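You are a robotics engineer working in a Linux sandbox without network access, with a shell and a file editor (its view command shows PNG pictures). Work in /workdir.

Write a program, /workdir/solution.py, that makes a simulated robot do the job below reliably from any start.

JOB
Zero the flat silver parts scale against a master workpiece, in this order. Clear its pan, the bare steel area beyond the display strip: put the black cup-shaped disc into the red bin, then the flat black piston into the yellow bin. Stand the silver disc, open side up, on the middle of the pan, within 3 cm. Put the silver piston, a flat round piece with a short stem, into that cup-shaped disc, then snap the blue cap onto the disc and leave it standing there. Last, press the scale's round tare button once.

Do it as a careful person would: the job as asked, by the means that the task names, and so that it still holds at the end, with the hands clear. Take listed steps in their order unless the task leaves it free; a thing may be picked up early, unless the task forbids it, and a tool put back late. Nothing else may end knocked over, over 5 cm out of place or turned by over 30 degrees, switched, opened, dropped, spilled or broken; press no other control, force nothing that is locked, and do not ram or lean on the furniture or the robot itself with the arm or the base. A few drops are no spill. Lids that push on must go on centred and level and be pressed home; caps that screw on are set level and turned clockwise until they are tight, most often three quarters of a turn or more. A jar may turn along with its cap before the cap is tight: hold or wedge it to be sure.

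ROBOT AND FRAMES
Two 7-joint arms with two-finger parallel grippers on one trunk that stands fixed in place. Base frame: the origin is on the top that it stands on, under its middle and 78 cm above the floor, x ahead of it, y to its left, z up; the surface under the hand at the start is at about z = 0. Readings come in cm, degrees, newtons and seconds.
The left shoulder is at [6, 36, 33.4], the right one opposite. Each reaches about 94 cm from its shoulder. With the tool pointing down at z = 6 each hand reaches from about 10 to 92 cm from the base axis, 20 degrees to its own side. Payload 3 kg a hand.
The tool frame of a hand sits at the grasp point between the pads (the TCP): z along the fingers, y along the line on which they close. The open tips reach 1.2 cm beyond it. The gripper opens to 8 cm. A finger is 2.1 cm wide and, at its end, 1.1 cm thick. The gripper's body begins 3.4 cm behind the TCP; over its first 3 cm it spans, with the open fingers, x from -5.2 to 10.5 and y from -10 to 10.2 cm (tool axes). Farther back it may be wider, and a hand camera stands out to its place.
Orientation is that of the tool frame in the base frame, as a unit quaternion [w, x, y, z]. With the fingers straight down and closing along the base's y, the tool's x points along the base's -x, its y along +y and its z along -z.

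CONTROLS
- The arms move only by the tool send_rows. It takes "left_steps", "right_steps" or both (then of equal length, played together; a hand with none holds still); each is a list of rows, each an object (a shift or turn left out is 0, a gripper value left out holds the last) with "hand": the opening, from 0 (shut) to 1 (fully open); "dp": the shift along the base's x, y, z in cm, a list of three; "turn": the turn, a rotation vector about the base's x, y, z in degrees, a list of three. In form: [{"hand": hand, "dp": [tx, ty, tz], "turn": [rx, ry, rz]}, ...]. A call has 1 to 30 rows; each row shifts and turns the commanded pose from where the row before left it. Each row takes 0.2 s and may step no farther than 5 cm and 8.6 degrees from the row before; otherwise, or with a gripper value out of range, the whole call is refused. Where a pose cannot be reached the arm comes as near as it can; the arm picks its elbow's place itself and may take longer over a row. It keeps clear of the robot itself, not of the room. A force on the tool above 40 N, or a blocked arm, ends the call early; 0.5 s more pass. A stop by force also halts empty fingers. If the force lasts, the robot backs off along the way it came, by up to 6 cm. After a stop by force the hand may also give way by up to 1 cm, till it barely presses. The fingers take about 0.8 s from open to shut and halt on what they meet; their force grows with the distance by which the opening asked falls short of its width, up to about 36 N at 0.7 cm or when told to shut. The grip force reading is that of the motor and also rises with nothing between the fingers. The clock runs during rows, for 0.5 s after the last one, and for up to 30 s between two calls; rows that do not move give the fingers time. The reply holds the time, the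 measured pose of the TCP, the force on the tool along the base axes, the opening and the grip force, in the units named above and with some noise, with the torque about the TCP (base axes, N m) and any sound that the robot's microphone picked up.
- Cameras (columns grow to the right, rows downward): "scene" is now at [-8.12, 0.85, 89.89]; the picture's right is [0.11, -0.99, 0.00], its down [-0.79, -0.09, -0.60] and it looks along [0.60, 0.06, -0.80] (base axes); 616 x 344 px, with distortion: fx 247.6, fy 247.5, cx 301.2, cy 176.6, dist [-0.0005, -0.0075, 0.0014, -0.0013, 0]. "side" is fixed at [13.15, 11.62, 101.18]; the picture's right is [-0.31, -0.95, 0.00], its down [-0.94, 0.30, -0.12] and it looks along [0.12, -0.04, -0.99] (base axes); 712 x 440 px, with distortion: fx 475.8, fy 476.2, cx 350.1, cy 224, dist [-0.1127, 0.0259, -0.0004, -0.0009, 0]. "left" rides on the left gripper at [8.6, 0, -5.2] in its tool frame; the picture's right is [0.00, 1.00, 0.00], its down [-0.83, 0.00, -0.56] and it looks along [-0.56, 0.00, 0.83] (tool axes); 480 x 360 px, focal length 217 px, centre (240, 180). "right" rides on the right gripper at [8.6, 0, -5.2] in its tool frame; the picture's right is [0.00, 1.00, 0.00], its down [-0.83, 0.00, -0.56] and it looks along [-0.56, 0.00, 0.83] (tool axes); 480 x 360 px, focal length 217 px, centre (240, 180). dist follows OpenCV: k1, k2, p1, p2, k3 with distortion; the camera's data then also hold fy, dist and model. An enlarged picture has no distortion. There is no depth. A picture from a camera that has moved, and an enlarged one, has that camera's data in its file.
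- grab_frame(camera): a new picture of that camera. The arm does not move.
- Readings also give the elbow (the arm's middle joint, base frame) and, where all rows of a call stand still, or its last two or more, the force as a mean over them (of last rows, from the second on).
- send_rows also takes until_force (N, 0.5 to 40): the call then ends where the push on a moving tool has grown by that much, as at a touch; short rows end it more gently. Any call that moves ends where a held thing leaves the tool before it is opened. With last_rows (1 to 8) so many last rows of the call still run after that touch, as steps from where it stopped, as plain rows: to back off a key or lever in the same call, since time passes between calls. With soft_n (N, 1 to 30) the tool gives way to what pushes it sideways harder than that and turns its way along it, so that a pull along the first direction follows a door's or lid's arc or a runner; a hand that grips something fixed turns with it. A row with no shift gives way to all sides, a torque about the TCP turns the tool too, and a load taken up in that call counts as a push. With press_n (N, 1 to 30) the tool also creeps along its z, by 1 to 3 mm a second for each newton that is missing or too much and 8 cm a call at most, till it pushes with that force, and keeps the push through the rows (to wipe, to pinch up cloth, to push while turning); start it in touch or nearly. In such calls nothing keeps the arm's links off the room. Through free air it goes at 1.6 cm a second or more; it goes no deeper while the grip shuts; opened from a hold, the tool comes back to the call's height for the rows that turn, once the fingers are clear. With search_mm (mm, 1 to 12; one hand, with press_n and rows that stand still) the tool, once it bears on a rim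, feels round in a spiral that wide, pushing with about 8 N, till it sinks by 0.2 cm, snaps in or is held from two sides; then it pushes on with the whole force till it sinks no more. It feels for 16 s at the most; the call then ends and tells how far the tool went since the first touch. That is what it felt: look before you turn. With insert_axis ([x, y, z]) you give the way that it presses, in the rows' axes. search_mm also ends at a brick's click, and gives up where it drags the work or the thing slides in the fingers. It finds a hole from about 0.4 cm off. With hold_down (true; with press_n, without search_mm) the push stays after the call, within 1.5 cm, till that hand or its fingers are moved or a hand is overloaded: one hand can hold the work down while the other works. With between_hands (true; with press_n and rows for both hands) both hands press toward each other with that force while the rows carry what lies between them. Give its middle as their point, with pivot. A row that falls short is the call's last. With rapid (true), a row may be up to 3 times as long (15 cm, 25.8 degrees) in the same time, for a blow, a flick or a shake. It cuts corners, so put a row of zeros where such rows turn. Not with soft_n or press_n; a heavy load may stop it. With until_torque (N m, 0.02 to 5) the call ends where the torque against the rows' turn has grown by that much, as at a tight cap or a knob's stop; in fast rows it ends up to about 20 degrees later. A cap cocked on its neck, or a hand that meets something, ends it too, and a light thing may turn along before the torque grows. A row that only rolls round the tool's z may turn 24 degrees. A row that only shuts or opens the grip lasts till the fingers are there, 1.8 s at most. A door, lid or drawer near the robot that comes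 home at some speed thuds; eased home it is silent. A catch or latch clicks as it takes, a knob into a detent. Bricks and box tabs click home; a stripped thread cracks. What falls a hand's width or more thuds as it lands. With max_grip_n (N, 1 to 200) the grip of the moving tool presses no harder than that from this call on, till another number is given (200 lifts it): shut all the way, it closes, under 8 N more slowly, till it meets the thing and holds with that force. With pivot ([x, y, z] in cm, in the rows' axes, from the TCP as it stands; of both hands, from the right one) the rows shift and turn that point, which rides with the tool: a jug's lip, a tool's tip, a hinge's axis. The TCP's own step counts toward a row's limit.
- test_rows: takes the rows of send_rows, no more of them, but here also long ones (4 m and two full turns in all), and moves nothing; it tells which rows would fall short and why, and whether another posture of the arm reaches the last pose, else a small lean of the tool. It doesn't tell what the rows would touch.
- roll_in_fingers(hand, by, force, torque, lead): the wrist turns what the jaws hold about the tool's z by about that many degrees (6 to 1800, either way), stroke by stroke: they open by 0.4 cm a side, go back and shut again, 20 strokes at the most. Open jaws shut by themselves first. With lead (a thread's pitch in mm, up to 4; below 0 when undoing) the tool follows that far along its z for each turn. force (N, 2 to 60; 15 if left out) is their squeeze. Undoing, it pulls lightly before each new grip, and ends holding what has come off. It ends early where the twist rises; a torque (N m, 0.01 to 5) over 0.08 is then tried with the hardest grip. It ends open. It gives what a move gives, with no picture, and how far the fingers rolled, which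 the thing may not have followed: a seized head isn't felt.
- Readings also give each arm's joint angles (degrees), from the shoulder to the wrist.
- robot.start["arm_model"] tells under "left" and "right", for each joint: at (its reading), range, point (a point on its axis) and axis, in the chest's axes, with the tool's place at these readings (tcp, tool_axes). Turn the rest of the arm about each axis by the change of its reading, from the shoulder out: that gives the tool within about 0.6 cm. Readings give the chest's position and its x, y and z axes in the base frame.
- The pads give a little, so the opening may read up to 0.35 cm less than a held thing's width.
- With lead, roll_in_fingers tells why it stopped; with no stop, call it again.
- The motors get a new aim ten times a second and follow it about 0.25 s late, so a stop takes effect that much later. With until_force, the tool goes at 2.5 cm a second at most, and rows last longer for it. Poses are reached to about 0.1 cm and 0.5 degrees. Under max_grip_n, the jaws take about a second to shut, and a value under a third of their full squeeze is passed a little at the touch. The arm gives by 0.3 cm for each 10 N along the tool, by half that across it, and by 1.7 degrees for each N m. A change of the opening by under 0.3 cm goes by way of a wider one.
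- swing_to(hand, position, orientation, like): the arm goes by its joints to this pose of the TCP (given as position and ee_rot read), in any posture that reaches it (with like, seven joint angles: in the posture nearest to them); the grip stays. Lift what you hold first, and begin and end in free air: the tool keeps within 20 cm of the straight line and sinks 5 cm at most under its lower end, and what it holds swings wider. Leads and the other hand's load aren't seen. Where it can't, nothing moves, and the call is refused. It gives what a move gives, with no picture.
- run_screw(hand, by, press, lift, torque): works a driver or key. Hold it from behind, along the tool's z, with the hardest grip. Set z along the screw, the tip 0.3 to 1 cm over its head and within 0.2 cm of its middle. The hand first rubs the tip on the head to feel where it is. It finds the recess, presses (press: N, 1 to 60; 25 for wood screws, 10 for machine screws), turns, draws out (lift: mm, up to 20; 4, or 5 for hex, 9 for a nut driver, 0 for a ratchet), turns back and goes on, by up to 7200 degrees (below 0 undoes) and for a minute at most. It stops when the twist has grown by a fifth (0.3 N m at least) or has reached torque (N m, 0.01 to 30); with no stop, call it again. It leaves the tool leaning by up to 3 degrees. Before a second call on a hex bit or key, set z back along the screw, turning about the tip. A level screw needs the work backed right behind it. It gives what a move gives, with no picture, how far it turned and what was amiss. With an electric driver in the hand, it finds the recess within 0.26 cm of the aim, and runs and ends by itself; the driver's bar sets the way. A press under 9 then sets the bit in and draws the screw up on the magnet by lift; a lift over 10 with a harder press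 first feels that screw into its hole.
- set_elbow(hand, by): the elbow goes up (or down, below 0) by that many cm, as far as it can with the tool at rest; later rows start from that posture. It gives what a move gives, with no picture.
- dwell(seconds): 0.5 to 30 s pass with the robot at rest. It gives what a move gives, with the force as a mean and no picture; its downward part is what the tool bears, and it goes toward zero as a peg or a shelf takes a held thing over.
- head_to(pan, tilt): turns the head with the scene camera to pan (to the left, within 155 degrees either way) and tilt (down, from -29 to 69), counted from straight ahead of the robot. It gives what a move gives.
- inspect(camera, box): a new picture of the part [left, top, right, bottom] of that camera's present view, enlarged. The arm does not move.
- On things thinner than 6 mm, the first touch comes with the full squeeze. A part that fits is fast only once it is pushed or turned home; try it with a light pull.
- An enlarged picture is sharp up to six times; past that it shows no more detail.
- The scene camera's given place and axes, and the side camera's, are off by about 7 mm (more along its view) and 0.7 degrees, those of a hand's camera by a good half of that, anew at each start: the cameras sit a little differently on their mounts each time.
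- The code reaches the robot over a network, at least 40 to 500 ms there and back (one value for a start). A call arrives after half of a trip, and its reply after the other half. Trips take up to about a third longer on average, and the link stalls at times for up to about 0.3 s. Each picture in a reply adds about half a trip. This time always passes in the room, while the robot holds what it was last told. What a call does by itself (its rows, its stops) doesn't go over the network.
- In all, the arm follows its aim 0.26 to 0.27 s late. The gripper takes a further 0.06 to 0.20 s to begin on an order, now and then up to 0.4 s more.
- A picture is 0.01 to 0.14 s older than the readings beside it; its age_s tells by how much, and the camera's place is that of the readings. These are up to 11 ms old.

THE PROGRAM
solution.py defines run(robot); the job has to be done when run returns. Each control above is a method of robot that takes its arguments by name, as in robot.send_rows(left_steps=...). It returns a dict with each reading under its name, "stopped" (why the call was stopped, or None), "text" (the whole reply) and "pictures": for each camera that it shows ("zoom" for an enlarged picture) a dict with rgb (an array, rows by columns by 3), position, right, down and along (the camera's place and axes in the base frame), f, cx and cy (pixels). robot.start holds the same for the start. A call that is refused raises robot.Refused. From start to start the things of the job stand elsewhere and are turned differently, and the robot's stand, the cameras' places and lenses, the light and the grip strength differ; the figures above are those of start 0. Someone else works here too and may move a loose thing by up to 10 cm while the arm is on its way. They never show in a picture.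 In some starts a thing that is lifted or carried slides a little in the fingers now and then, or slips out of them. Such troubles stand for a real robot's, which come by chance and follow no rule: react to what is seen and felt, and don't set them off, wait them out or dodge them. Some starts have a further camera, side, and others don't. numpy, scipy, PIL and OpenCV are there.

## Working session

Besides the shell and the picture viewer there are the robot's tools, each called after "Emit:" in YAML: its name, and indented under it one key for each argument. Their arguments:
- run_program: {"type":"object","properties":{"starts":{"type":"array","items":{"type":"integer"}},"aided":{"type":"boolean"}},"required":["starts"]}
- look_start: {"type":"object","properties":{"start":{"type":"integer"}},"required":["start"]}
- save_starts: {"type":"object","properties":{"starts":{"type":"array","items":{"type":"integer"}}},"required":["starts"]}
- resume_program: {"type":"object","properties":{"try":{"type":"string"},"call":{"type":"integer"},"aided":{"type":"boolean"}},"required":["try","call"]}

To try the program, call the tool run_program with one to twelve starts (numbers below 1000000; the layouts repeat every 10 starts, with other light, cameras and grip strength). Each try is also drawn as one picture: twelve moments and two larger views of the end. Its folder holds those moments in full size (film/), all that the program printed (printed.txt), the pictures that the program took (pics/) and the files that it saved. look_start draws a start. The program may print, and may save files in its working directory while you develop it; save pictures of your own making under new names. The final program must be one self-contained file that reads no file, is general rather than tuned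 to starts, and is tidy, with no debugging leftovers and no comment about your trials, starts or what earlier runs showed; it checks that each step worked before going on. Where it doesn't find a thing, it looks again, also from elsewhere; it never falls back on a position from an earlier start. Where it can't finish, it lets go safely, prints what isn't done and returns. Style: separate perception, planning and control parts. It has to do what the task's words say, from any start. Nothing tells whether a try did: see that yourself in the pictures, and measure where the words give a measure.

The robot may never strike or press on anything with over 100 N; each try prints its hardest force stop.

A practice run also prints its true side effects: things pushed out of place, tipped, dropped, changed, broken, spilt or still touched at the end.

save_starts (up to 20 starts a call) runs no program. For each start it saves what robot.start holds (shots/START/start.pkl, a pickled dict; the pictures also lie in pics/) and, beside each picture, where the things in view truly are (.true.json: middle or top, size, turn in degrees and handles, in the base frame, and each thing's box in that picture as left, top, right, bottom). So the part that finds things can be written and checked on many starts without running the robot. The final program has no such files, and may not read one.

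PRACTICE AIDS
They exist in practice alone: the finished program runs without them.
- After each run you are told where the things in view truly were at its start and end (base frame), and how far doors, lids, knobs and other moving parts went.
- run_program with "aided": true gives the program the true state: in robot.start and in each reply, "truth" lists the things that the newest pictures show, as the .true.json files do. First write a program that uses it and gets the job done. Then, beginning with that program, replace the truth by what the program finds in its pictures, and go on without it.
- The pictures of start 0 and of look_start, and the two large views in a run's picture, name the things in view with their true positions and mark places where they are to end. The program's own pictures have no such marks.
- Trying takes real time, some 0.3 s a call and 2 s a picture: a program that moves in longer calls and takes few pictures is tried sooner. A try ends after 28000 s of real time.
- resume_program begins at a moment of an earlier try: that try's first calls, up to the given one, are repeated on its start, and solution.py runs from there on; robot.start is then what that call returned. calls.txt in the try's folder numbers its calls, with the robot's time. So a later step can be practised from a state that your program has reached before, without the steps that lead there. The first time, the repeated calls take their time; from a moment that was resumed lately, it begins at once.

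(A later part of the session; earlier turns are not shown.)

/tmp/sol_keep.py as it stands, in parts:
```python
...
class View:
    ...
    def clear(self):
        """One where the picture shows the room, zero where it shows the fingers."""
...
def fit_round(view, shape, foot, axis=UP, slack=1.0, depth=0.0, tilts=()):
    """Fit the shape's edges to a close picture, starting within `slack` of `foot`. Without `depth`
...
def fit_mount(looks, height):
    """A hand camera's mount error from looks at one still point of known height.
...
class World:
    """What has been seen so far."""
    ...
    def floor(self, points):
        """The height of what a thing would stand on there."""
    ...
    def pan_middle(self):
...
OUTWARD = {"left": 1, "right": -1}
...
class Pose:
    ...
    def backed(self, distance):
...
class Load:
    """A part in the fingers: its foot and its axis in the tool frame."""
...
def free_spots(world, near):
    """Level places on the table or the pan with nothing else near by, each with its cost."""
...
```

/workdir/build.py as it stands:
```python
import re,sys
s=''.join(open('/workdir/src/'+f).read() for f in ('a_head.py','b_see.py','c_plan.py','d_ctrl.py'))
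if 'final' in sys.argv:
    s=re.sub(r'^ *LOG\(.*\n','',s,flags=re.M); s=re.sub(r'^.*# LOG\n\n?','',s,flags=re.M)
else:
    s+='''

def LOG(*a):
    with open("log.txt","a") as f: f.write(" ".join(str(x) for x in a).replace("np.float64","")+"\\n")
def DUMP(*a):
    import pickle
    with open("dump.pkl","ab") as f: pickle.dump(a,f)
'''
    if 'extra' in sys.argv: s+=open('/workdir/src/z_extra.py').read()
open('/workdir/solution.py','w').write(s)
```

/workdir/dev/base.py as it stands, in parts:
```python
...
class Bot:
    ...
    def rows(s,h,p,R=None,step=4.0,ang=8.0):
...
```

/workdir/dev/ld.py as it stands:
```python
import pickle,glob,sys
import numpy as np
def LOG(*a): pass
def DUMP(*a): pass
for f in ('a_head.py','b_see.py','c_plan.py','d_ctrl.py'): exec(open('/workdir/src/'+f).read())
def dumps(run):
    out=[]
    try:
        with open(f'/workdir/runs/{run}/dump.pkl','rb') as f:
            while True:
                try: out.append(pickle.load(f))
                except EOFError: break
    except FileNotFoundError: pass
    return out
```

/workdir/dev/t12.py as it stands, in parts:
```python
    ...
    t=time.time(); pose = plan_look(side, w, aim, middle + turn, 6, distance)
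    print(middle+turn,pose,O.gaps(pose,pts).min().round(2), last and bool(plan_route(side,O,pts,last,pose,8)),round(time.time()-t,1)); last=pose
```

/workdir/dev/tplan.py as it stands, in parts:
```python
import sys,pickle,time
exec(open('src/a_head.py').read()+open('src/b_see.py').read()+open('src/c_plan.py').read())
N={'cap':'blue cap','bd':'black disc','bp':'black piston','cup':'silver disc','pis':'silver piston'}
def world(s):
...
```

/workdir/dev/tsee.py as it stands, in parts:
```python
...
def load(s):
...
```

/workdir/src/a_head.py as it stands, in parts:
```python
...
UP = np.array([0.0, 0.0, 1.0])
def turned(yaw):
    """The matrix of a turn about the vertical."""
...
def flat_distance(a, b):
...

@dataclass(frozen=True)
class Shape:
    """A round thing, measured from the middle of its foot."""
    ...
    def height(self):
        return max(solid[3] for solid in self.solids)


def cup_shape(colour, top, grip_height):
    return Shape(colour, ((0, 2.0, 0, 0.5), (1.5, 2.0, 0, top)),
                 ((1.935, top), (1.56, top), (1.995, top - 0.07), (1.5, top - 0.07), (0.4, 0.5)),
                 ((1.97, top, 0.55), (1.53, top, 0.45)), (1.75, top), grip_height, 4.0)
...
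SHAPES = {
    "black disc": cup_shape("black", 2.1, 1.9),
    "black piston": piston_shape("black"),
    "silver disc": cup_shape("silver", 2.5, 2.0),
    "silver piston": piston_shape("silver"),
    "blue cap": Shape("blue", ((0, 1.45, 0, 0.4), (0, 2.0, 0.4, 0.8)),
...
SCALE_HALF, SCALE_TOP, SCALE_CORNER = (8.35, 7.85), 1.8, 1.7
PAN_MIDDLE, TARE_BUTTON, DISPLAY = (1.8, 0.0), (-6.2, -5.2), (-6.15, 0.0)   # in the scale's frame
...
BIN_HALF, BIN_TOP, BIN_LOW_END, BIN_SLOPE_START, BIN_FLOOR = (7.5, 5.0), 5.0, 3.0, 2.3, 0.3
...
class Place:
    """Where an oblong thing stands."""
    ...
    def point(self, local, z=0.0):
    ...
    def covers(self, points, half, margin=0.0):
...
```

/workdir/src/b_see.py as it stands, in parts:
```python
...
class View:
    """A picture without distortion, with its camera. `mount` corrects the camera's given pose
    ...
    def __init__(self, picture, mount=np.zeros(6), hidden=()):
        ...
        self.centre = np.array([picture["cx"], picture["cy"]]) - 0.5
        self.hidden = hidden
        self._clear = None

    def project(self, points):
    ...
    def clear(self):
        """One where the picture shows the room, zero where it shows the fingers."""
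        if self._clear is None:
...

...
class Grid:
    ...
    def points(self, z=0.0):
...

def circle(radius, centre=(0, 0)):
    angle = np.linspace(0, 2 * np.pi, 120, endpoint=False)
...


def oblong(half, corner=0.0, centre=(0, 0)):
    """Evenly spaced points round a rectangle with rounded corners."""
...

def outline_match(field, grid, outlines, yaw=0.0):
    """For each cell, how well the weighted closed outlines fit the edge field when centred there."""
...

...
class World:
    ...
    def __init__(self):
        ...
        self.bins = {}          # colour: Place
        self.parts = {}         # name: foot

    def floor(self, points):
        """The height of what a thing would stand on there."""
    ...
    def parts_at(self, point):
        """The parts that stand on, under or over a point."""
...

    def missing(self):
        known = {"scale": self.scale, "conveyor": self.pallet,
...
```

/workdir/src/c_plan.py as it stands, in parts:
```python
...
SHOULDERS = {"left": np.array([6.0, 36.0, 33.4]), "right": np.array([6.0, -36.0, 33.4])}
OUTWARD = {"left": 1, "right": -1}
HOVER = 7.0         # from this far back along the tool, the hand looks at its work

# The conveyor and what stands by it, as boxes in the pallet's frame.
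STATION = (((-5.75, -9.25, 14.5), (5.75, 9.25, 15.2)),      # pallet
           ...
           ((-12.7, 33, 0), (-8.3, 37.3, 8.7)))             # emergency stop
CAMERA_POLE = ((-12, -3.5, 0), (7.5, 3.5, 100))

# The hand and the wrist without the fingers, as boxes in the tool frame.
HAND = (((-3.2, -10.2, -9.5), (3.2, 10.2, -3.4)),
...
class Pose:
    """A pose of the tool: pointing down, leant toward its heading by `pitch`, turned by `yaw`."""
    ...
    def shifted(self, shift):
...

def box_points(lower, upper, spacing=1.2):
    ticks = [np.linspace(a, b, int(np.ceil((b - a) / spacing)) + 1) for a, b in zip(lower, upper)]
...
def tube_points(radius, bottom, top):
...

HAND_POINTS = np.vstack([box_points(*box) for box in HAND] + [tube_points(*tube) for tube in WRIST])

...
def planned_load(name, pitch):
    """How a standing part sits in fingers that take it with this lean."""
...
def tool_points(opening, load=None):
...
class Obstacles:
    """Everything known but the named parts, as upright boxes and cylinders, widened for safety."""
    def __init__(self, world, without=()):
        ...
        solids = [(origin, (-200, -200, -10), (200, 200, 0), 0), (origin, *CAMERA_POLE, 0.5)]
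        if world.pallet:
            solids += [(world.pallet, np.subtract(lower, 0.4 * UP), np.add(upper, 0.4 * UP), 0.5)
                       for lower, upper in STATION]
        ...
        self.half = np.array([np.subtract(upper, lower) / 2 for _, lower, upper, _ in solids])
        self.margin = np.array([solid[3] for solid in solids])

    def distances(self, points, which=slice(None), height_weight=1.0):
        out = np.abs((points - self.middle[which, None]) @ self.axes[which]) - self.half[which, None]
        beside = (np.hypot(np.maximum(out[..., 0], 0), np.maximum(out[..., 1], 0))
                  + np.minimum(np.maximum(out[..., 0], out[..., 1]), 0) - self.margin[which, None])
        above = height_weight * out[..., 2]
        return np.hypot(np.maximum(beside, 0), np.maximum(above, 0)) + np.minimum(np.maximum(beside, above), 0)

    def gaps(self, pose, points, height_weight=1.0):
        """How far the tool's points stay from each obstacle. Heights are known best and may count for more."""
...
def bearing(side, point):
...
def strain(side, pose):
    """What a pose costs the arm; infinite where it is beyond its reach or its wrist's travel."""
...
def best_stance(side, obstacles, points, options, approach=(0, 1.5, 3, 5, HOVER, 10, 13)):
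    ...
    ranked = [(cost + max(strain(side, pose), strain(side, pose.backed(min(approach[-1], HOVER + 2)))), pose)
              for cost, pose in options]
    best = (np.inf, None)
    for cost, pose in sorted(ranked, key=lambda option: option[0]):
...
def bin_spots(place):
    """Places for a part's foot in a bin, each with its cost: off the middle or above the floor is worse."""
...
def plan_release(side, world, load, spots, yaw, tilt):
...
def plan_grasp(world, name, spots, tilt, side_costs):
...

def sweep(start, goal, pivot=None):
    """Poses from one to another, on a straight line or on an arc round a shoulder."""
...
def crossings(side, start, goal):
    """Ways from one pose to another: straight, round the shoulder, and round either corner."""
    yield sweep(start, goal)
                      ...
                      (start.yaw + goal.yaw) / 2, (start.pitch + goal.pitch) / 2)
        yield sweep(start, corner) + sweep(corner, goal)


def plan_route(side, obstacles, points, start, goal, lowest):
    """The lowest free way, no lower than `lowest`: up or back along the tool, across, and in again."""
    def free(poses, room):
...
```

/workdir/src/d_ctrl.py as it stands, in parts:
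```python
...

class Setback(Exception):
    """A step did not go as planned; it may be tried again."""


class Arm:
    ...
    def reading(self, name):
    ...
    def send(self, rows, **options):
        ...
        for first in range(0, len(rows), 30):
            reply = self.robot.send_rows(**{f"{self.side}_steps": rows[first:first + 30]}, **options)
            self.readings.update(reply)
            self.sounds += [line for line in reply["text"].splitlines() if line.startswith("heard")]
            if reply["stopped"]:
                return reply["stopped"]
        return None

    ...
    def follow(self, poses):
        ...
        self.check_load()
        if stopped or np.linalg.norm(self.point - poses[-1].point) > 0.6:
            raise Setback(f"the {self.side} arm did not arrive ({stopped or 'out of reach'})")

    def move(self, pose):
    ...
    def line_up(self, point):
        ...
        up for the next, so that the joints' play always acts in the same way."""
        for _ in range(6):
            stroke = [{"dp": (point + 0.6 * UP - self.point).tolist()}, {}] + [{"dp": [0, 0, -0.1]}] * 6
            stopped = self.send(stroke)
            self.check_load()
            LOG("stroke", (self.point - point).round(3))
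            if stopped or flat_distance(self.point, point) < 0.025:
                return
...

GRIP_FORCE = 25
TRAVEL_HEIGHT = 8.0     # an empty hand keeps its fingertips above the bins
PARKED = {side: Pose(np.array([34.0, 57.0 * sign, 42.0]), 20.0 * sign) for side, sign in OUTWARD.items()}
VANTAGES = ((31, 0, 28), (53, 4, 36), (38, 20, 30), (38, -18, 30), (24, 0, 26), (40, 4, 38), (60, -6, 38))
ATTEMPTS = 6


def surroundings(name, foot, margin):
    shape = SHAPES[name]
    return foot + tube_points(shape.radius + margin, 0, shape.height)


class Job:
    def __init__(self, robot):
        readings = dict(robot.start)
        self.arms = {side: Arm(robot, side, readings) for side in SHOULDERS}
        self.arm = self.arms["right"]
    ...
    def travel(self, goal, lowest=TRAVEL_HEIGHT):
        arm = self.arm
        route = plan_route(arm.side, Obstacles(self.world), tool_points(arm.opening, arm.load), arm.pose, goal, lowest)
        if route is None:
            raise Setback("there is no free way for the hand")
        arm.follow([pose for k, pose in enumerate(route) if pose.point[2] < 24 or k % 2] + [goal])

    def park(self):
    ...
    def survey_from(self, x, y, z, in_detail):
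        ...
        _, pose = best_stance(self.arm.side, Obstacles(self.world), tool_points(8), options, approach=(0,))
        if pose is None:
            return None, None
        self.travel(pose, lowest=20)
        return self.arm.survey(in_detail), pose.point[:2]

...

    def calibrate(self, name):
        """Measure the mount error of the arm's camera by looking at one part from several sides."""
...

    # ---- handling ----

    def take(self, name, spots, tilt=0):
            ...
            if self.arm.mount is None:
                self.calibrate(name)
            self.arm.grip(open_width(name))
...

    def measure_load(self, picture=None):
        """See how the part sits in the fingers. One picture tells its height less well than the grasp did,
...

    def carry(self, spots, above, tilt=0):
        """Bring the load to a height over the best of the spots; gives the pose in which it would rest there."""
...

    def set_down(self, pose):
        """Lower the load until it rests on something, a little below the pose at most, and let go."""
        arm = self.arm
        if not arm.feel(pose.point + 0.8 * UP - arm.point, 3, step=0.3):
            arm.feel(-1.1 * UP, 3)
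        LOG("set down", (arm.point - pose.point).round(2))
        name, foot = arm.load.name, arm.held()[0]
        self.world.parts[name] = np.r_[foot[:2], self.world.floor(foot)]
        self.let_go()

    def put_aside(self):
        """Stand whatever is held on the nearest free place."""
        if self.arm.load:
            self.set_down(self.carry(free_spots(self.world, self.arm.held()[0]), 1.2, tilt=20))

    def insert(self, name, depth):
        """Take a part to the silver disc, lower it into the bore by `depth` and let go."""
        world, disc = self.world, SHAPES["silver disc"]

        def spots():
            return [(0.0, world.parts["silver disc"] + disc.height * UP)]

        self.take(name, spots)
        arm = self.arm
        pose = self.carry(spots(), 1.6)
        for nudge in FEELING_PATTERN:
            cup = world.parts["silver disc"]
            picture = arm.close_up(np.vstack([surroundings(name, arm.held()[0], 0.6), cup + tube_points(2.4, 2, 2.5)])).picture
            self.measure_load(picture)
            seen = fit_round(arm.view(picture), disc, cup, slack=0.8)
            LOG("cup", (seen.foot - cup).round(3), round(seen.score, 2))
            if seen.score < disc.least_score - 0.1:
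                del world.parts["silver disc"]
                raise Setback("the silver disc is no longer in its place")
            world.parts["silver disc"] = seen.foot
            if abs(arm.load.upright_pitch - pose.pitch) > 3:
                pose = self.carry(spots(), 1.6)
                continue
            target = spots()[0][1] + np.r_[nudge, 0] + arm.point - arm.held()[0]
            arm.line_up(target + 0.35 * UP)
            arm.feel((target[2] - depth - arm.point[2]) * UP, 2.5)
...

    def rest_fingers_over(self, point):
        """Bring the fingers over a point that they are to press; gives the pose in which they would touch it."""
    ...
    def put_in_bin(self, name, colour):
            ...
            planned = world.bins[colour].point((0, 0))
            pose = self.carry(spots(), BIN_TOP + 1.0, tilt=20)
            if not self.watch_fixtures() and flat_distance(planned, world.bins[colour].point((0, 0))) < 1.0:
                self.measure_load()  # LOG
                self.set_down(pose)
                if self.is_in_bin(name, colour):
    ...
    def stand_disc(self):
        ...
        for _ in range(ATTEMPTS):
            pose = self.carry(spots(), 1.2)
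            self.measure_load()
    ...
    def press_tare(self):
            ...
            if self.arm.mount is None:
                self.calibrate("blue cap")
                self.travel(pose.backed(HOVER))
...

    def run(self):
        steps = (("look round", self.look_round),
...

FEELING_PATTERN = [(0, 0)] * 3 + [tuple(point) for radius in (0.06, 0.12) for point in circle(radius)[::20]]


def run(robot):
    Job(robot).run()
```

View /tmp/a.png

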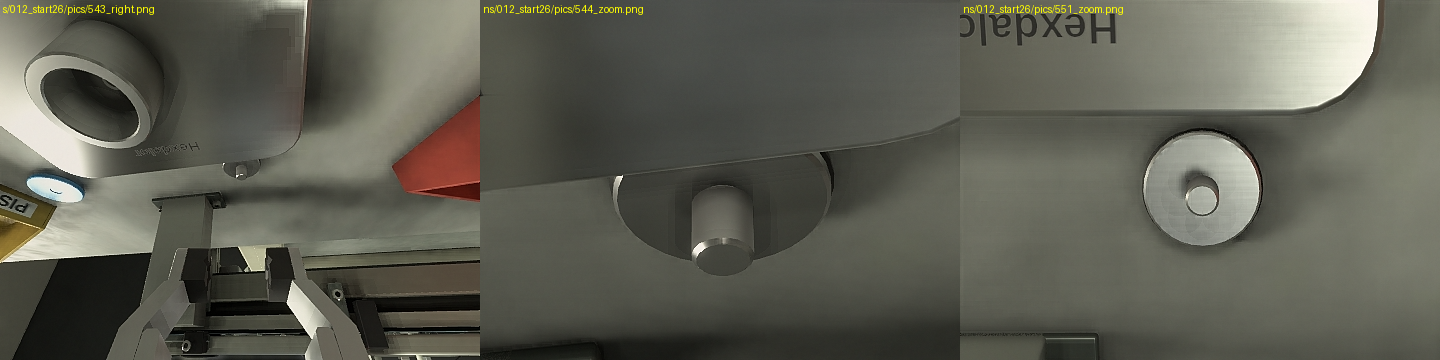

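```bash
cd /workdir && python - <<'EOF'
import re
def sub(f,a,b,n=1):
    s=open(f).read(); assert s.count(a)>=1,(f,a); 
    if n==1: assert s.count(a)==1,(f,a,s.count(a))
    open(f,'w').write(s.replace(a,b))
A,B,C,D=('src/a_head.py','src/b_see.py','src/c_plan.py','src/d_ctrl.py')
# move point helpers to the shapes
s=open(C).read(); i=s.index('def box_points'); j=s.index('HAND_POINTS =')
helpers=s[i:j]; open(C,'w').write(s[:i]+s[j:])
s=open(B).read(); i=s.index('def circle('); j=s.index('def outline_match')
curves=s[i:j]; open(B,'w').write(s[:i]+s[j:])
sub(A,'''@dataclass(frozen=True)
class Shape:''',curves+helpers+'''@dataclass(frozen=True)
class Shape:''')
sub(A,'''        return max(solid[3] for solid in self.solids)
''','''        return max(solid[3] for solid in self.solids)

    def hull(self, foot, margin=0.0):
        """Points round the thing as it stands there."""
        return foot + tube_points(self.radius + margin, 0, self.height)
''')
# occlusion
sub(B,'''        self.hidden = hidden
        self._clear = None
''','''        self.mount, self.hidden = mount, hidden
        self._clear = None

    def behind(self, screens):
        """The same view with more of it hidden."""
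        return View(self.picture, self.mount, [*self.hidden, *screens])
''')
sub(B,'"""One where the picture shows the room, zero where it shows the fingers."""','"""Zero where the picture is hidden, else one."""')
sub(B,'''    def missing(self):''','''    def screens(self, foot, eye):
        """Point sets round what stands between an eye and the part at this place."""
        things = [SHAPES[name].hull(other) for name, other in self.parts.items() if name not in self.parts_at(foot)]
        if foot[2] < SCALE_TOP / 2:
            things.append(np.array([self.scale.point(p, SCALE_TOP) for p in oblong(SCALE_HALF, SCALE_CORNER)[::10]]))
        toward = (eye - foot) * [1, 1, 0] / flat_distance(eye, foot) ** 2
        things = [points[np.abs((points - foot) @ toward - 0.45) < 0.45] for points in things]
        return [points for points in things if len(points) > 2]

    def missing(self):''')
sub(B,'''        self.parts = {}         # name: foot
''','''        self.parts = {}         # name: foot
        self.unreached = []     # (side, pose) where an arm has fallen short
''')
# planning
sub(C,'''CAMERA_POLE = ((-12, -3.5, 0), (7.5, 3.5, 100))
''','''CAMERA_POLE = ((-12, -3.5, 0), (7.5, 3.5, 100))
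ARM_BASE_RADIUS, ARM_BASE_TOP = 12.0, 42.0      # with the room that the robot keeps round itself
''')
sub(C,'''        if world.pallet:
            solids +=''','''        solids += [(Place(x, y, 0), (0, 0, 0), (0, 0, ARM_BASE_TOP), ARM_BASE_RADIUS) for x, y, _ in SHOULDERS.values()]
        if world.pallet:
            solids +=''')
sub(C,'''        self.margin = np.array([solid[3] for solid in solids])
''','''        self.margin = np.array([solid[3] for solid in solids])
        self.unreached = world.unreached

    def bar(self, side, pose):
        """Whether the arm has already fallen short of much the same pose."""
        return any(side == arm and flat_distance(pose.point, other.point) < 4 and abs(pose.yaw - other.yaw) < 25
                   for arm, other in self.unreached)
''')
sub(C,'''              for cost, pose in options]
    best = (np.inf, None)''','''              for cost, pose in options if not obstacles.bar(side, pose)]
    best = (np.inf, None)''')
sub(C,'''    """Ways from one pose to another: straight, round the shoulder, and round either corner."""''',
 '''    """Ways from one pose to another: straight, round the shoulder, round either corner, and off to a side."""''')
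sub(C,'''        yield sweep(start, corner) + sweep(corner, goal)
''','''        yield sweep(start, corner) + sweep(corner, goal)
    for aside in ((6, 0, 0), (-6, 0, 0), (0, 8, 0), (0, -8, 0), (14, 0, 0)):
        first, second = start.shifted(aside), goal.shifted(aside)
        yield sweep(start, first) + sweep(first, second) + sweep(second, goal)
''')
s=open(C).read(); i=s.index('def plan_route')
s=s[:i]+'''def plan_route(side, world, opening, load, start, goal, lowest):
    """The lowest free way, no lower than `lowest`: up or back along the tool, across, and in again.
    On the way across, there is room for a load to slide down in the fingers."""
    def free(poses, points, room):
        return all(obstacles.gaps(pose, points).min() > room for pose in poses)

    obstacles, tool = Obstacles(world), tool_points(opening, load)
    sagging = np.vstack([tool, load.points() - MOST_SLIDE * load.axis]) if load else tool
    tightest = min(obstacles.gaps(pose, tool).min() for pose in (start, goal))
    for height in lowest + np.array([0, 0.7, 1.5, 2.5, 3.5, 5, 7, 10, 13, 16, 20, 25]):
        for lift in (Pose.raised_to, lambda pose, z: pose.shifted(max(z - pose.point[2], 0) * UP)):
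            leave, arrive = lift(start, height), lift(goal, height)
            out, into = sweep(start, leave), sweep(arrive, goal)
            if free((leave, arrive), sagging, 0.3) and free(out + into, tool, min(tightest - 0.1, 0.2)):
                for across in crossings(side, leave, arrive):
                    if all(strain(side, pose) < np.inf for pose in across[2:]) and free(across, sagging, 0.3):
                        return out + across + into
    return None


'''
open(C,'w').write(s)
sub(C,'''HOVER = 7.0         # from this far back along the tool, the hand looks at its work
''','''HOVER = 7.0         # from this far back along the tool, the hand looks at its work
MOST_SLIDE = 1.6    # a part that slides farther down in the fingers falls out
''')
EOF
grep -n "surroundings" src/*.py | wc -l
```

```text
8
```

```bash
cd /workdir && python - <<'EOF'
import re
def sub(f,a,b,n=1):
    s=open(f).read(); assert s.count(a)>=1,(f,a); 
    if n==1: assert s.count(a)==1,(f,a,s.count(a))
    open(f,'w').write(s.replace(a,b))
D='src/d_ctrl.py'
s=open(D).read()
i=s.index('GRIP_FORCE = 25'); j=s.index('class Job:')
s=s[:i]+s[j:]
s=s.replace('''FEELING_PATTERN = [(0, 0)] * 3 + [tuple(point) for radius in (0.06, 0.12) for point in circle(radius)[::20]]


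''','')
s=s.replace('''class Setback(Exception):
    """A step did not go as planned; it may be tried again."""
''','''GRIP_FORCE = 25
ATTEMPTS = 6
TRAVEL_HEIGHT = 8.0     # an empty hand keeps its fingertips above the bins
PARKED = {side: Pose(np.array([34.0, 57.0 * sign, 42.0]), 20.0 * sign) for side, sign in OUTWARD.items()}
VANTAGES = ((31, 0, 28), (53, 4, 36), (38, 20, 30), (38, -18, 30), (24, 0, 26), (40, 4, 38), (60, -6, 38))
# Where a part is tried on the bore, from its middle as seen.
FEELING_PATTERN = np.vstack([np.zeros((4, 2)), circle(0.06)[::20], circle(0.12)[10::20]])


class Setback(Exception):
    """A step did not go as planned; it may be tried again."""


class OutOfReach(Setback):
    """The arm fell short of a pose."""
''')
s=re.sub(r'surroundings\((name|"silver disc"), ([^,]+(?:\(\)\[0\])?), ([\d.]+)\)',lambda m:f'SHAPES[{m[1]}].hull({m[2]}, {m[3]})',s)
open(D,'w').write(s)
sub(D,'''            reply = self.robot.send_rows(**{f"{self.side}_steps": rows[first:first + 30]}, **options)
''','''            try:
                reply = self.robot.send_rows(**{f"{self.side}_steps": rows[first:first + 30]}, **options)
            except self.robot.Refused as refusal:
                raise Setback(f"a move was refused ({refusal})") from refusal
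''')
sub(D,'''            if reply["stopped"]:
                return reply["stopped"]
''','''            if reply["stopped"] and "as much as was asked" not in reply["stopped"] or "out of reach" in reply["text"]: LOG("TEXT", reply["stopped"], [l for l in reply["text"].splitlines() if "reach" in l or "heard" in l], self.point, self.opening)  # LOG
            if reply["stopped"] or "out of reach" in reply["text"]:
                return reply["stopped"]
''')
sub(D,'''        if stopped or np.linalg.norm(self.point - poses[-1].point) > 0.6:
            raise Setback(f"the {self.side} arm did not arrive ({stopped or 'out of reach'})")
''','''        if stopped:
            raise Setback(f"the {self.side} arm was stopped ({stopped})")
        if np.linalg.norm(self.point - poses[-1].point) > 0.6:
            raise OutOfReach(f"the {self.side} arm fell short")
''')
sub(D,'''        for _ in range(6):
            stroke = [{"dp": (point + 0.6 * UP - self.point).tolist()}, {}] + [{"dp": [0, 0, -0.1]}] * 6
''','''        for share in (1, 1, 0.6, 0.6, 0.6):
            stroke = [{"dp": (share * (point - self.point) + 0.6 * UP).tolist()}, {}] + [{"dp": [0, 0, -0.1]}] * 6
''')
sub(D,"flat_distance(self.point, point) < 0.025","flat_distance(self.point, point) < 0.04")
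sub(D,'''        route = plan_route(arm.side, Obstacles(self.world), tool_points(arm.opening, arm.load), arm.pose, goal, lowest)
        if route is None:
            raise Setback("there is no free way for the hand")
        arm.follow([pose for k, pose in enumerate(route) if pose.point[2] < 24 or k % 2] + [goal])
''','''        route = plan_route(arm.side, self.world, arm.opening, arm.load, arm.pose, goal, lowest)
        try:
            if route is None:
                LOG("no way", arm.pose, goal)
                raise OutOfReach(f"there is no free way for the {arm.side} hand")
            arm.follow([pose for k, pose in enumerate(route) if pose.point[2] < 24 or k % 2] + [goal])
        except OutOfReach:
            self.world.unreached.append((arm.side, goal))
            raise
''')
sub(D,'''        view = view or self.arm.close_up(SHAPES[name].hull(foot, slack))
''','''        view = view or self.arm.close_up(shape.hull(foot, slack))
        view = view.behind(self.world.screens(foot, view.origin))
''')
sub(D,"view = self.arm.close_up(SHAPES[name].hull(foot, 1.2))","view = self.arm.close_up(shape.hull(foot, 1.2))")
sub(D,"view = arm.close_up(SHAPES[name].hull(foot, 1.0))\n            seen = fit_round(view, shape,","view = arm.close_up(shape.hull(foot, 1.0))\n            seen = fit_round(view.behind(self.world.screens(foot, view.origin)), shape,")
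s=open(D).read()
i=s.index('    def measure_load'); j=s.index('    def carry')
s=s[:i]+'''    def measure_load(self, also=np.zeros((0, 3))):
        """See how the part sits in the fingers, in a picture that also holds these points; gives the picture."""
        arm, name = self.arm, self.arm.load.name
        shape, (foot, axis) = SHAPES[name], arm.held()
        picture = arm.close_up(np.vstack([shape.hull(foot, 0.5), shape.hull(foot - MOST_SLIDE * axis), also])).picture
        seen = fit_round(arm.view(picture, with_load=False), shape, foot, axis, slack=1.4, depth=1.2, tilts=[arm.axes[:, 1]])
        DUMP("load", name, picture, arm.mount, arm.point, arm.axes, arm.opening, foot, axis)  # LOG
        LOG("load", name, ((seen.foot - foot) @ arm.axes).round(2), round(seen.tilt, 1), round(seen.score, 2))
        if seen.score < shape.least_score - 0.07:
            raise Setback(f"cannot see how the {name} sits in the fingers")
        arm.load = Load(name, (seen.foot - arm.point) @ arm.axes, seen.axis @ arm.axes)
        return picture

'''+s[j:]
i=s.index('    def set_down'); j=s.index('    def rest_fingers_over')
s=s[:i]+'''    def set_down(self, pose):
        """Lower the load until it rests on something, a little below the pose at most, and let go."""
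        arm = self.arm
        if not arm.feel(pose.point + 0.8 * UP - arm.point, 3, step=0.3):
            arm.feel(-1.1 * UP, 3)
        LOG("set down", (arm.point - pose.point).round(2))
        name, foot = arm.load.name, arm.held()[0]
        if arm.point[2] > pose.point[2] + MOST_SLIDE + 0.2:
            arm.move(arm.pose.shifted(1.5 * UP))
            raise Setback(f"the {name} met something on its way down")
        self.world.parts[name] = np.r_[foot[:2], self.world.floor(foot)]
        self.let_go()

    def put_aside(self):
        """Stand whatever is held on the nearest free place."""
        if self.arm.load:
            self.set_down(self.carry(free_spots(self.world, self.arm.held()[0]), tilt=20))

    def insert(self, name, depth):
        """Take a part to the silver disc, lower it into the bore by `depth` and let go."""
        world, disc = self.world, SHAPES["silver disc"]

        def spots():
            return [(0.0, world.parts["silver disc"] + disc.height * UP)]

        self.take(name, spots)
        arm = self.arm
        pose = self.carry(spots())
        for nudge in FEELING_PATTERN:
            cup = world.parts["silver disc"]
            picture = self.measure_load(also=cup + tube_points(2.4, 2, 2.5))
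            seen = fit_round(arm.view(picture), disc, cup, slack=0.8)
            LOG("cup", (seen.foot - cup).round(3), round(seen.score, 2))
            if seen.score < disc.least_score - 0.1:
                del world.parts["silver disc"]
                raise Setback("the silver disc is no longer in its place")
            world.parts["silver disc"] = seen.foot
            if abs(arm.load.upright_pitch - pose.pitch) > 3:
                pose = self.carry(spots())
                continue
            target = spots()[0][1] + np.r_[nudge, 0] + arm.point - arm.held()[0]
            arm.line_up(target + 0.35 * UP)
            arm.feel((target[2] - depth - arm.point[2]) * UP, 2.5)
            LOG("peck", nudge.round(2), (arm.point - target).round(3), arm.reading("wrist_force"))
            if target[2] - arm.point[2] > 0.65 * depth:
                return self.let_go()
            arm.move(replace(pose, point=target + 1.8 * UP))
        raise Setback(f"the {name} does not go into the silver disc")

'''+s[j:]
i=s.index('    def run(self):'); j=s.index('def run(robot)')
s=s[:i]+'''    def lower_and_let_go(self):
        if self.arm.load:
            self.arm.feel(-self.arm.held()[0][2] * UP, 3, step=0.3)
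            self.let_go()

    def withdraw(self):
        """Let go of whatever is still held and take the hand clear."""
        for action in (self.put_aside, self.lower_and_let_go, lambda: self.arm.move(self.arm.pose.backed(4)), self.park):
            try:
                action()
            except Setback as setback:
                print(f"While withdrawing: {setback}.")

    def run(self):
        steps = (("look round", self.look_round),
                 ("put the black disc into the red bin", lambda: self.put_in_bin("black disc", "red")),
                 ("put the black piston into the yellow bin", lambda: self.put_in_bin("black piston", "yellow")),
                 ("stand the silver disc on the pan", self.stand_disc),
                 ("put the silver piston into the disc", self.put_piston_in),
                 ("snap the blue cap on", self.snap_cap_on),
                 ("press the tare button", self.press_tare))
        left = list(itertools.dropwhile(lambda step: self.attempt(step[1]), steps))
        self.withdraw()
        print("Not done: " + "; ".join(text for text, _ in left) + "." if left else "Done.")


'''+s[j:]
open(D,'w').write(s)
sub(D,'''    def carry(self, spots, above, tilt=0):''','''    def carry(self, spots, above=MOST_SLIDE + 0.3, tilt=0):''')
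sub(D,"self.carry(spots(), 1.2)","self.carry(spots())")
sub(D,"self.carry(spots(), BIN_TOP + 1.0, tilt=20)","self.carry(spots(), BIN_TOP + MOST_SLIDE + 0.3, tilt=20)")
sub(D,'''            if pose is None:
                continue
            self.travel(pose)
            view = arm''','''            if pose is None:
                continue
            self.travel(pose)
            view = arm''')
EOF
grep -n "surroundings\|hull(" src/d_ctrl.py; python build.py && python dev/t12.py 2>&1 | tail -1; sed -i 's/plan_route(side,O,pts,last,pose,8)/plan_route(side,w,6,None,last,pose,8)/' dev/t12.py; python dev/t12.py
```

```text
200:        view = view or self.arm.close_up(surroundings(name, foot, slack))
212:            view = self.arm.close_up(SHAPES[name].hull(foot, 1.2))
279:            view = arm.close_up(SHAPES[name].hull(foot, 1.0))
348:        view = arm.view(picture or arm.close_up(SHAPES[name].hull(foot, 0.8)).picture, with_load=False)
400:            picture = arm.close_up(np.vstack([SHAPES[name].hull(arm.held()[0], 0.6), cup + tube_points(2.4, 2, 2.5)])).picture
507:        view = self.arm.close_up(SHAPES[name].hull(rim, 1.5))
518:        seen = fit_round(self.arm.close_up(SHAPES["silver disc"].hull(cup, 0.2)), SEATED_PISTON, cup, slack=0.15)
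TypeError: plan_route() missing 1 required positional argument: 'lowest'
96.04932167623735 Pose(point=array([16.18,  4.98, 20.9 ]), yaw=np.float64(60.0), pitch=0) 1.8 None 0.1
11.049321676237355 Pose(point=array([17.75961726,  7.326233  , 13.9       ]), yaw=np.float64(0.0), pitch=0) 2.03 True 0.1
11.049321676237355 Pose(point=array([16.18,  4.98,  8.9 ]), yaw=np.float64(60.0), pitch=0) 1.8 True 0.1
96.04932167623735 Pose(point=array([18.84714104,  8.27944824, 12.9       ]), yaw=np.float64(100.0), pitch=0) 1.36 True 0.1
181.04932167623735 Pose(point=array([14.14370921,  6.94303841, 13.9       ]), yaw=np.float64(180.0), pitch=0) 0.96 True 0.1
181.04932167623735 Pose(point=array([16.18,  4.98,  8.9 ]), yaw=np.float64(180.0), pitch=0) 2.85 True 0.1
96.04932167623735 Pose(point=array([16.18,  4.98,  8.9 ]), yaw=np.float64(60.0), pitch=0) 1.8 True 0.1Traceback (most recent call last):
  File "<stdin>", line 73, in <module>
  File "<stdin>", line 3, in sub
AssertionError: ('src/d_ctrl.py', '        view = view or self.arm.close_up(SHAPES[name].hull(foot, slack))\n')
```

```bash
cd /workdir && python - <<'EOF'
import re
def sub(f,a,b,n=1):
    s=open(f).read(); assert s.count(a)>=1,(f,a); 
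    if n==1: assert s.count(a)==1,(f,a,s.count(a))
    open(f,'w').write(s.replace(a,b))
D='src/d_ctrl.py'; C='src/c_plan.py'
sub(D,'''        view = view or self.arm.close_up(surroundings(name, foot, slack))
''','''        view = view or self.arm.close_up(shape.hull(foot, slack))
        view = view.behind(self.world.screens(foot, view.origin))
''')
sub(D,"view = self.arm.close_up(SHAPES[name].hull(foot, 1.2))","view = self.arm.close_up(shape.hull(foot, 1.2))")
sub(C,'''def sweep(start''','''def plan_camera_check(side, world, opening):
    """The part that stands most freely within the arm's reach, and poses that see it from several sides."""
    obstacles = Obstacles(world)

    def merit(name):
        foot = world.parts[name]
        covered = any(world.parts[other][2] > foot[2] for other in world.parts_at(foot))
        binned = any(place.covers(foot, BIN_HALF) for place in world.bins.values())
        room = min(obstacles.distances(foot[None] + 14 * UP).min(), 11)
        return room + SHAPES[name].radius - 2 * strain(side, Pose(foot + 9 * UP, bearing(side, foot))) - 100 * (covered or binned)

    name = max(world.parts, key=merit)
    top = world.parts[name] + SHAPES[name].height * UP
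    middle = bearing(side, top) - 20 * OUTWARD[side]
    poses = [plan_look(side, world, top + turned(middle + turn) @ [abs(aside), aside, 0], middle + turn, opening, distance)
             for turn, distance, aside in ((0, 17, 0), (-85, 10, 2), (-85, 5, 0), (0, 9, -3), (85, 10, -2), (85, 5, 0), (0, 5, 0))]
    return name, [pose for pose in poses if pose is not None]


def sweep(start''')
s=open(D).read()
i=s.index('    def calibrate'); j=s.index('    # ---- handling')
s=s[:i]+'''    def calibrate(self):
        """Measure the mount error of the arm's camera by looking at one part from several sides."""
        arm, world, looks = self.arm, self.world, []
        arm.grip(6)
        name, poses = plan_camera_check(arm.side, world, arm.opening)
        shape, foot = SHAPES[name], world.parts[name]
        if len(poses) < 5 or np.ptp([pose.yaw for pose in poses]) < 80:
            raise Setback("there is too little room to check the camera")
        for pose in poses:
            self.travel(pose)
            view = arm.close_up(shape.hull(foot, 1.0))
            seen = fit_round(view.behind(world.screens(foot, view.origin)), shape, foot, slack=1.5, depth=1.5)
            if seen.score < shape.least_score:
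                self.search([name], near=foot)
                raise Setback(f"the {name} was not where it had been seen")
            looks.append((view.picture, (seen.foot + shape.face[1] * UP - view.origin) @ view.axes))
        mount, misfits = fit_mount(looks, foot[2] + shape.face[1])
        LOG("calibrated", name, arm.side, mount[:3].round(2), np.degrees(mount[3:]).round(2), (10 * misfits).round(2))
        if np.sort(misfits)[-2] > 0.07:
            raise Setback("the looks for checking the camera do not agree")
        arm.mount = mount

'''+s[j:]
i=s.index('    def measure_load'); j=s.index('    def carry')
s=s[:i]+'''    def measure_load(self, also=np.zeros((0, 3))):
        """See how the part sits in the fingers, in a picture that also holds these points; gives the picture."""
        arm, name = self.arm, self.arm.load.name
        shape, (foot, axis) = SHAPES[name], arm.held()
        picture = arm.close_up(np.vstack([shape.hull(foot, 0.5), shape.hull(foot - MOST_SLIDE * axis), also])).picture
        seen = fit_round(arm.view(picture, with_load=False), shape, foot, axis, slack=1.4, depth=1.2, tilts=[arm.axes[:, 1]])
        DUMP("load", name, picture, arm.mount, arm.point, arm.axes, arm.opening, foot, axis)  # LOG
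        LOG("load", name, ((seen.foot - foot) @ arm.axes).round(2), round(seen.tilt, 1), round(seen.score, 2))
        if seen.score < shape.least_score - 0.07:
            raise Setback(f"cannot see how the {name} sits in the fingers")
        arm.load = Load(name, (seen.foot - arm.point) @ arm.axes, seen.axis @ arm.axes)
        return picture

'''+s[j:]
i=s.index('    def set_down'); j=s.index('    def rest_fingers_over')
s=s[:i]+'''    def set_down(self, pose):
        """Lower the load until it rests on something, a little below the pose at most, and let go."""
        arm = self.arm
        if not arm.feel(pose.point + 0.8 * UP - arm.point, 3, step=0.3):
            arm.feel(-1.1 * UP, 3)
        LOG("set down", (arm.point - pose.point).round(2))
        name, foot = arm.load.name, arm.held()[0]
        if arm.point[2] > pose.point[2] + MOST_SLIDE + 0.2:
            arm.move(arm.pose.shifted(1.5 * UP))
            raise Setback(f"the {name} met something on its way down")
        self.world.parts[name] = np.r_[foot[:2], self.world.floor(foot)]
        self.let_go()

    def put_aside(self):
        """Stand whatever is held on the nearest free place."""
        if self.arm.load:
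            self.set_down(self.carry(free_spots(self.world, self.arm.held()[0]), tilt=20))

    def insert(self, name, depth):
        """Take a part to the silver disc, lower it into the bore by `depth` and let go."""
        world, disc = self.world, SHAPES["silver disc"]

        def spots():
            return [(0.0, world.parts["silver disc"] + disc.height * UP)]

        self.take(name, spots)
        arm = self.arm
        pose = self.carry(spots())
        for nudge in FEELING_PATTERN:
            cup = world.parts["silver disc"]
            picture = self.measure_load(also=cup + tube_points(2.4, 2, 2.5))
            seen = fit_round(arm.view(picture), disc, cup, slack=0.8)
            LOG("cup", (seen.foot - cup).round(3), round(seen.score, 2))
            if seen.score < disc.least_score - 0.1:
                del world.parts["silver disc"]
                raise Setback("the silver disc is no longer in its place")
            world.parts["silver disc"] = seen.foot
            if abs(arm.load.upright_pitch - pose.pitch) > 3:
                pose = self.carry(spots())
                continue
            target = spots()[0][1] + np.r_[nudge, 0] + arm.point - arm.held()[0]
            arm.line_up(target + 0.35 * UP)
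            arm.feel((target[2] - depth - arm.point[2]) * UP, 2.5)
            LOG("peck", nudge.round(2), (arm.point - target).round(3), arm.reading("wrist_force"))
            if target[2] - arm.point[2] > 0.65 * depth:
                return self.let_go()
            arm.move(replace(pose, point=target + 1.8 * UP))
        raise Setback(f"the {name} does not go into the silver disc")

'''+s[j:]
i=s.index('    def run(self):'); j=s.index('def run(robot)')
s=s[:i]+'''    def lower_and_let_go(self):
        if self.arm.load:
            self.arm.feel(-self.arm.held()[0][2] * UP, 3, step=0.3)
            self.let_go()

    def withdraw(self):
        """Let go of whatever is still held and take the hand clear."""
        for action in (self.put_aside, self.lower_and_let_go, self.park):
            try:
                action()
            except Setback as setback:
                print(f"While withdrawing: {setback}.")

    def run(self):
        steps = (("look round", self.look_round),
                 ("put the black disc into the red bin", lambda: self.put_in_bin("black disc", "red")),
                 ("put the black piston into the yellow bin", lambda: self.put_in_bin("black piston", "yellow")),
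                 ("stand the silver disc on the pan", self.stand_disc),
                 ("put the silver piston into the disc", self.put_piston_in),
                 ("snap the blue cap on", self.snap_cap_on),
                 ("press the tare button", self.press_tare))
        undone = [text for text, _ in itertools.dropwhile(lambda step: self.attempt(step[1]), steps)]
        self.withdraw()
        print(f"Not done: {'; '.join(undone)}." if undone else "Done.")


'''+s[j:]
open(D,'w').write(s)
sub(D,'''    def carry(self, spots, above, tilt=0):''','''    def carry(self, spots, above=MOST_SLIDE + 0.3, tilt=0):''')
sub(D,"self.carry(spots(), 1.2)","self.carry(spots())")
sub(D,"self.carry(spots(), BIN_TOP + 1.0, tilt=20)","self.carry(spots(), BIN_TOP + MOST_SLIDE + 0.3, tilt=20)")
sub(D,"self.calibrate(name)","self.calibrate()")
sub(D,'self.calibrate("blue cap")','self.calibrate()')
sub(D,'''                self.measure_load()  # LOG
''','''                LOG("bin pose", pose, self.arm.side)
''')
EOF
python build.py && cat > dev/tplan.py <<'EOF'
exec(open('/workdir/dev/ld.py').read())
import json,time
def truth(n):
    T={}
    for f in glob.glob(f'/workdir/shots/{n}/pics/*.true.json'):
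        for t in json.load(open(f))['things']:
            c=t.get('centre') or t.get('top'); nm=t['name']
            if nm=='disc' and c[2]<6: nm='black disc' if t['size'][2]<2.3 else 'silver disc'
            elif nm=='piston' and c[2]<6: nm='black piston' if c[2]>2 else 'silver piston'
            elif nm=='cap': nm='blue cap'
            T[nm]=t
    return T
def world_of(n):
    T={**truth(n+10),**truth(n)}; w=World()
    p=T['parts scale pan']['top']; w.scale=Place(p[0]-1.8,p[1],0)
    p=T['pallet plate']['centre']; w.pallet=Place(p[0],p[1],0)
    for c,k in (('red','rejects bin'),('yellow','pistons bin')):
        w.bins[c]=Place(*T[k]['centre'][:2],T[k]['yaw'])
    for k in SHAPES:
        if k in T: w.parts[k]=np.array([*T[k]['centre'][:2],T[k]['foot_top_z'][0]])
    return w
def f(p): return 'None' if p is None else f"({p.point[0]:.0f},{p.point[1]:.0f},{p.point[2]:.1f} y{p.yaw:.0f} p{p.pitch:.0f})"
if __name__=='__main__':
  for n in range(10):
    try: w=world_of(n)
    except KeyError as e: print(n,'missing',e); continue
    t0=time.time(); cur='right'; out=[plan_camera_check('right',w,6)[0]]
    for name,spots,tilt,ab in (('black disc',lambda:bin_spots(w.bins['red']),20,6.9),('black piston',lambda:bin_spots(w.bins['yellow']),20,6.9),('silver disc',lambda:[(0,w.pan_middle())],0,1.9),('silver piston',lambda:[(0,w.pan_middle()+2.5*UP)],0,1.9),('blue cap',lambda:[(0,w.pan_middle()+2.5*UP)],0,1.9)):
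        if name not in w.parts: out.append(name+' unknown'); continue
        side,g=plan_grasp(w,name,spots(),tilt,{s:3.0*(s!=cur) for s in SHOULDERS})
        if side is None: out.append(name+' NO GRASP'); del w.parts[name]; continue
        cur=side; load=planned_load(name,g.pitch); del w.parts[name]
        c,r=plan_release(side,w,load,spots(),g.yaw,tilt)
        route=plan_route(side,w,SHAPES[name].grip_width,load,g,r.shifted(ab*UP),min(g.point[2],r.point[2])+.7)
        out.append(f"{side[0]}{f(g)}>{f(r)} top {'NOWAY' if not route else round(max(p.point[2] for p in route),1)}")
        if name=='silver disc': w.parts[name]=w.pan_middle()
    s,p=plan_press(w,w.scale.point(TARE_BUTTON,2.05),{s:3.0*(s!=cur) for s in SHOULDERS})
    print(n,round(time.time()-t0),' | '.join(out),'| tare',s,f(p))
EOF
python dev/tplan.py
```

```text
0 13 black disc | r(31,7,3.8 y60 p5)>(40,31,4.3 y30 p5) top 11.2 | r(36,13,3.8 y60 p0)>(50,-14,2.3 y30 p0) top 9.2 | r(25,22,2.0 y60 p0)>(33,10,3.8 y60 p0) top 6.2 | r(48,10,2.1 y0 p5)>(33,10,6.4 y0 p5) top 9.8 | r(42,-2,1.6 y110 p0)>(33,10,5.8 y110 p0) top 9.2 | tare right (25,5,3.2 y60 p0)
1 8 silver disc | r(26,-6,3.7 y60 p0)>(30,31,2.2 y100 p0) top 9.1 | r(31,4,3.8 y60 p0)>(36,-24,2.3 y60 p0) top 9.2 | r(24,16,2.0 y70 p0)>(28,-0,3.8 y70 p0) top 6.2 | r(39,4,2.0 y30 p0)>(28,-0,6.3 y30 p0) top 9.7 | r(37,-12,1.6 y80 p0)>(28,-0,5.8 y80 p0) top 9.2 | tare right (20,-6,3.2 y60 p0)
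2 6 black piston | r(26,-9,3.8 y50 p-5)>(28,19,3.3 y30 p-5) top 10.2 | r(24,-3,3.8 y60 p0)>(40,-29,2.3 y60 p0) top 9.2 | r(16,10,2.1 y60 p-5)>(23,-5,3.9 y60 p-5) top 6.3 | r(36,-1,2.0 y30 p0)>(23,-5,6.3 y30 p0) top 9.7 | r(32,-17,1.7 y70 p-10)>(23,-5,6.0 y70 p-10) top 9.4 | tare left (15,-10,3.2 y-10 p0)
3 6 black disc | r(25,3,3.7 y60 p0)>(26,27,2.2 y110 p0) top 9.1 | r(24,10,3.8 y70 p0)>(41,-28,2.3 y20 p0) top 9.2 | r(18,17,2.1 y90 p5)>(21,6,3.9 y90 p5) top 6.3 | r(37,4,2.0 y0 p0)>(21,6,6.3 y10 p0) top 9.7 | blue cap unknown | tare right (13,1,3.2 y180 p5)
4 7 black disc | r(22,0,3.7 y70 p0)>(32,23,2.2 y80 p0) top 9.1 | r(18,7,3.8 y70 p0)>(38,-29,2.3 y70 p0) top 9.2 | r(16,18,2.0 y110 p0)>(23,6,3.8 y110 p0) top 6.2 | r(36,7,2.0 y10 p0)>(23,6,6.3 y10 p0) top 9.7 | blue cap unknown | tare right (15,0,3.2 y150 p0)
5 8 black disc | r(32,-8,3.7 y50 p0)>(29,24,2.2 y100 p0) top 9.1 | r(26,0,3.8 y60 p0)>(39,-35,2.3 y50 p0) top 9.2 | r(14,10,2.0 y80 p0)>(28,-3,3.8 y80 p0) top 6.2 | r(39,8,2.0 y20 p0)>(28,-3,6.3 y20 p0) top 9.7 | r(37,-15,1.6 y70 p0)>(28,-3,5.8 y70 p0) top 9.2 | tare left (20,-8,3.2 y-70 p0)
6 49 black disc | r(27,1,3.9 y60 p10)>(38,29,4.2 y40 p30) top 11.6 | r(35,6,3.8 y20 p0)>(42,-18,2.3 y20 p0) top 10.0 | r(20,18,2.0 y80 p0)>(32,6,3.8 y90 p0) top 6.2 | r(40,10,2.3 y-10 p20)>(32,6,6.6 y0 p20) top 10.0 | r(40,-6,1.6 y100 p0)>(32,6,5.8 y90 p0) top 9.2 | tare right (24,1,3.2 y60 p0)
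7 4 black disc | r(41,1,3.7 y70 p0)>(38,28,2.2 y90 p0) top 9.1 | r(37,7,3.8 y50 p0)>(48,-24,2.3 y50 p0) top 9.2 | r(35,14,2.0 y70 p0)>(37,1,3.8 y70 p0) top 6.2 | r(47,10,2.1 y10 p5)>(37,1,6.4 y10 p5) top 9.8 | r(45,-11,1.6 y70 p0)>(37,1,5.8 y70 p0) top 9.2 | tare right (29,-4,3.2 y50 p0)
8 22 black piston | r(22,-13,3.9 y50 p-10)>(24,19,3.4 y100 p-10) top 10.3 | l(23,-4,3.8 y-70 p0)>(29,-35,2.3 y-20 p0) top 9.2 | r(15,6,2.0 y70 p0)>(23,-8,3.8 y70 p0) top 6.2 | r(40,1,2.3 y0 p20)>(23,-8,6.6 y170 p20) top 10.0 | r(32,-20,1.7 y70 p-10)>(23,-8,6.0 y70 p-10) top 9.4 | tare left (15,-13,3.2 y-80 p0)
9 12 black piston | r(31,-11,3.7 y50 p0)>(32,24,2.2 y30 p0) top 9.1 | r(30,-3,3.8 y50 p0)>(40,-39,2.3 y60 p0) top 9.2 | r(29,10,2.0 y70 p0)>(28,-8,3.8 y70 p0) top 6.2 | r(45,0,2.2 y0 p15)>(28,-8,6.5 y-40 p15) top 9.9 | r(37,-20,1.6 y-10 p-5)>(28,-8,5.9 y-10 p-5) top 9.3 | tare left (20,-13,3.2 y-70 p0)
```

```bash
cd /workdir && sed -i 's/return room + SHAPES\[name\].radius - 2/return room + 3 * SHAPES[name].radius - 2/' src/c_plan.py && python build.py
```

```text
(no output)
```

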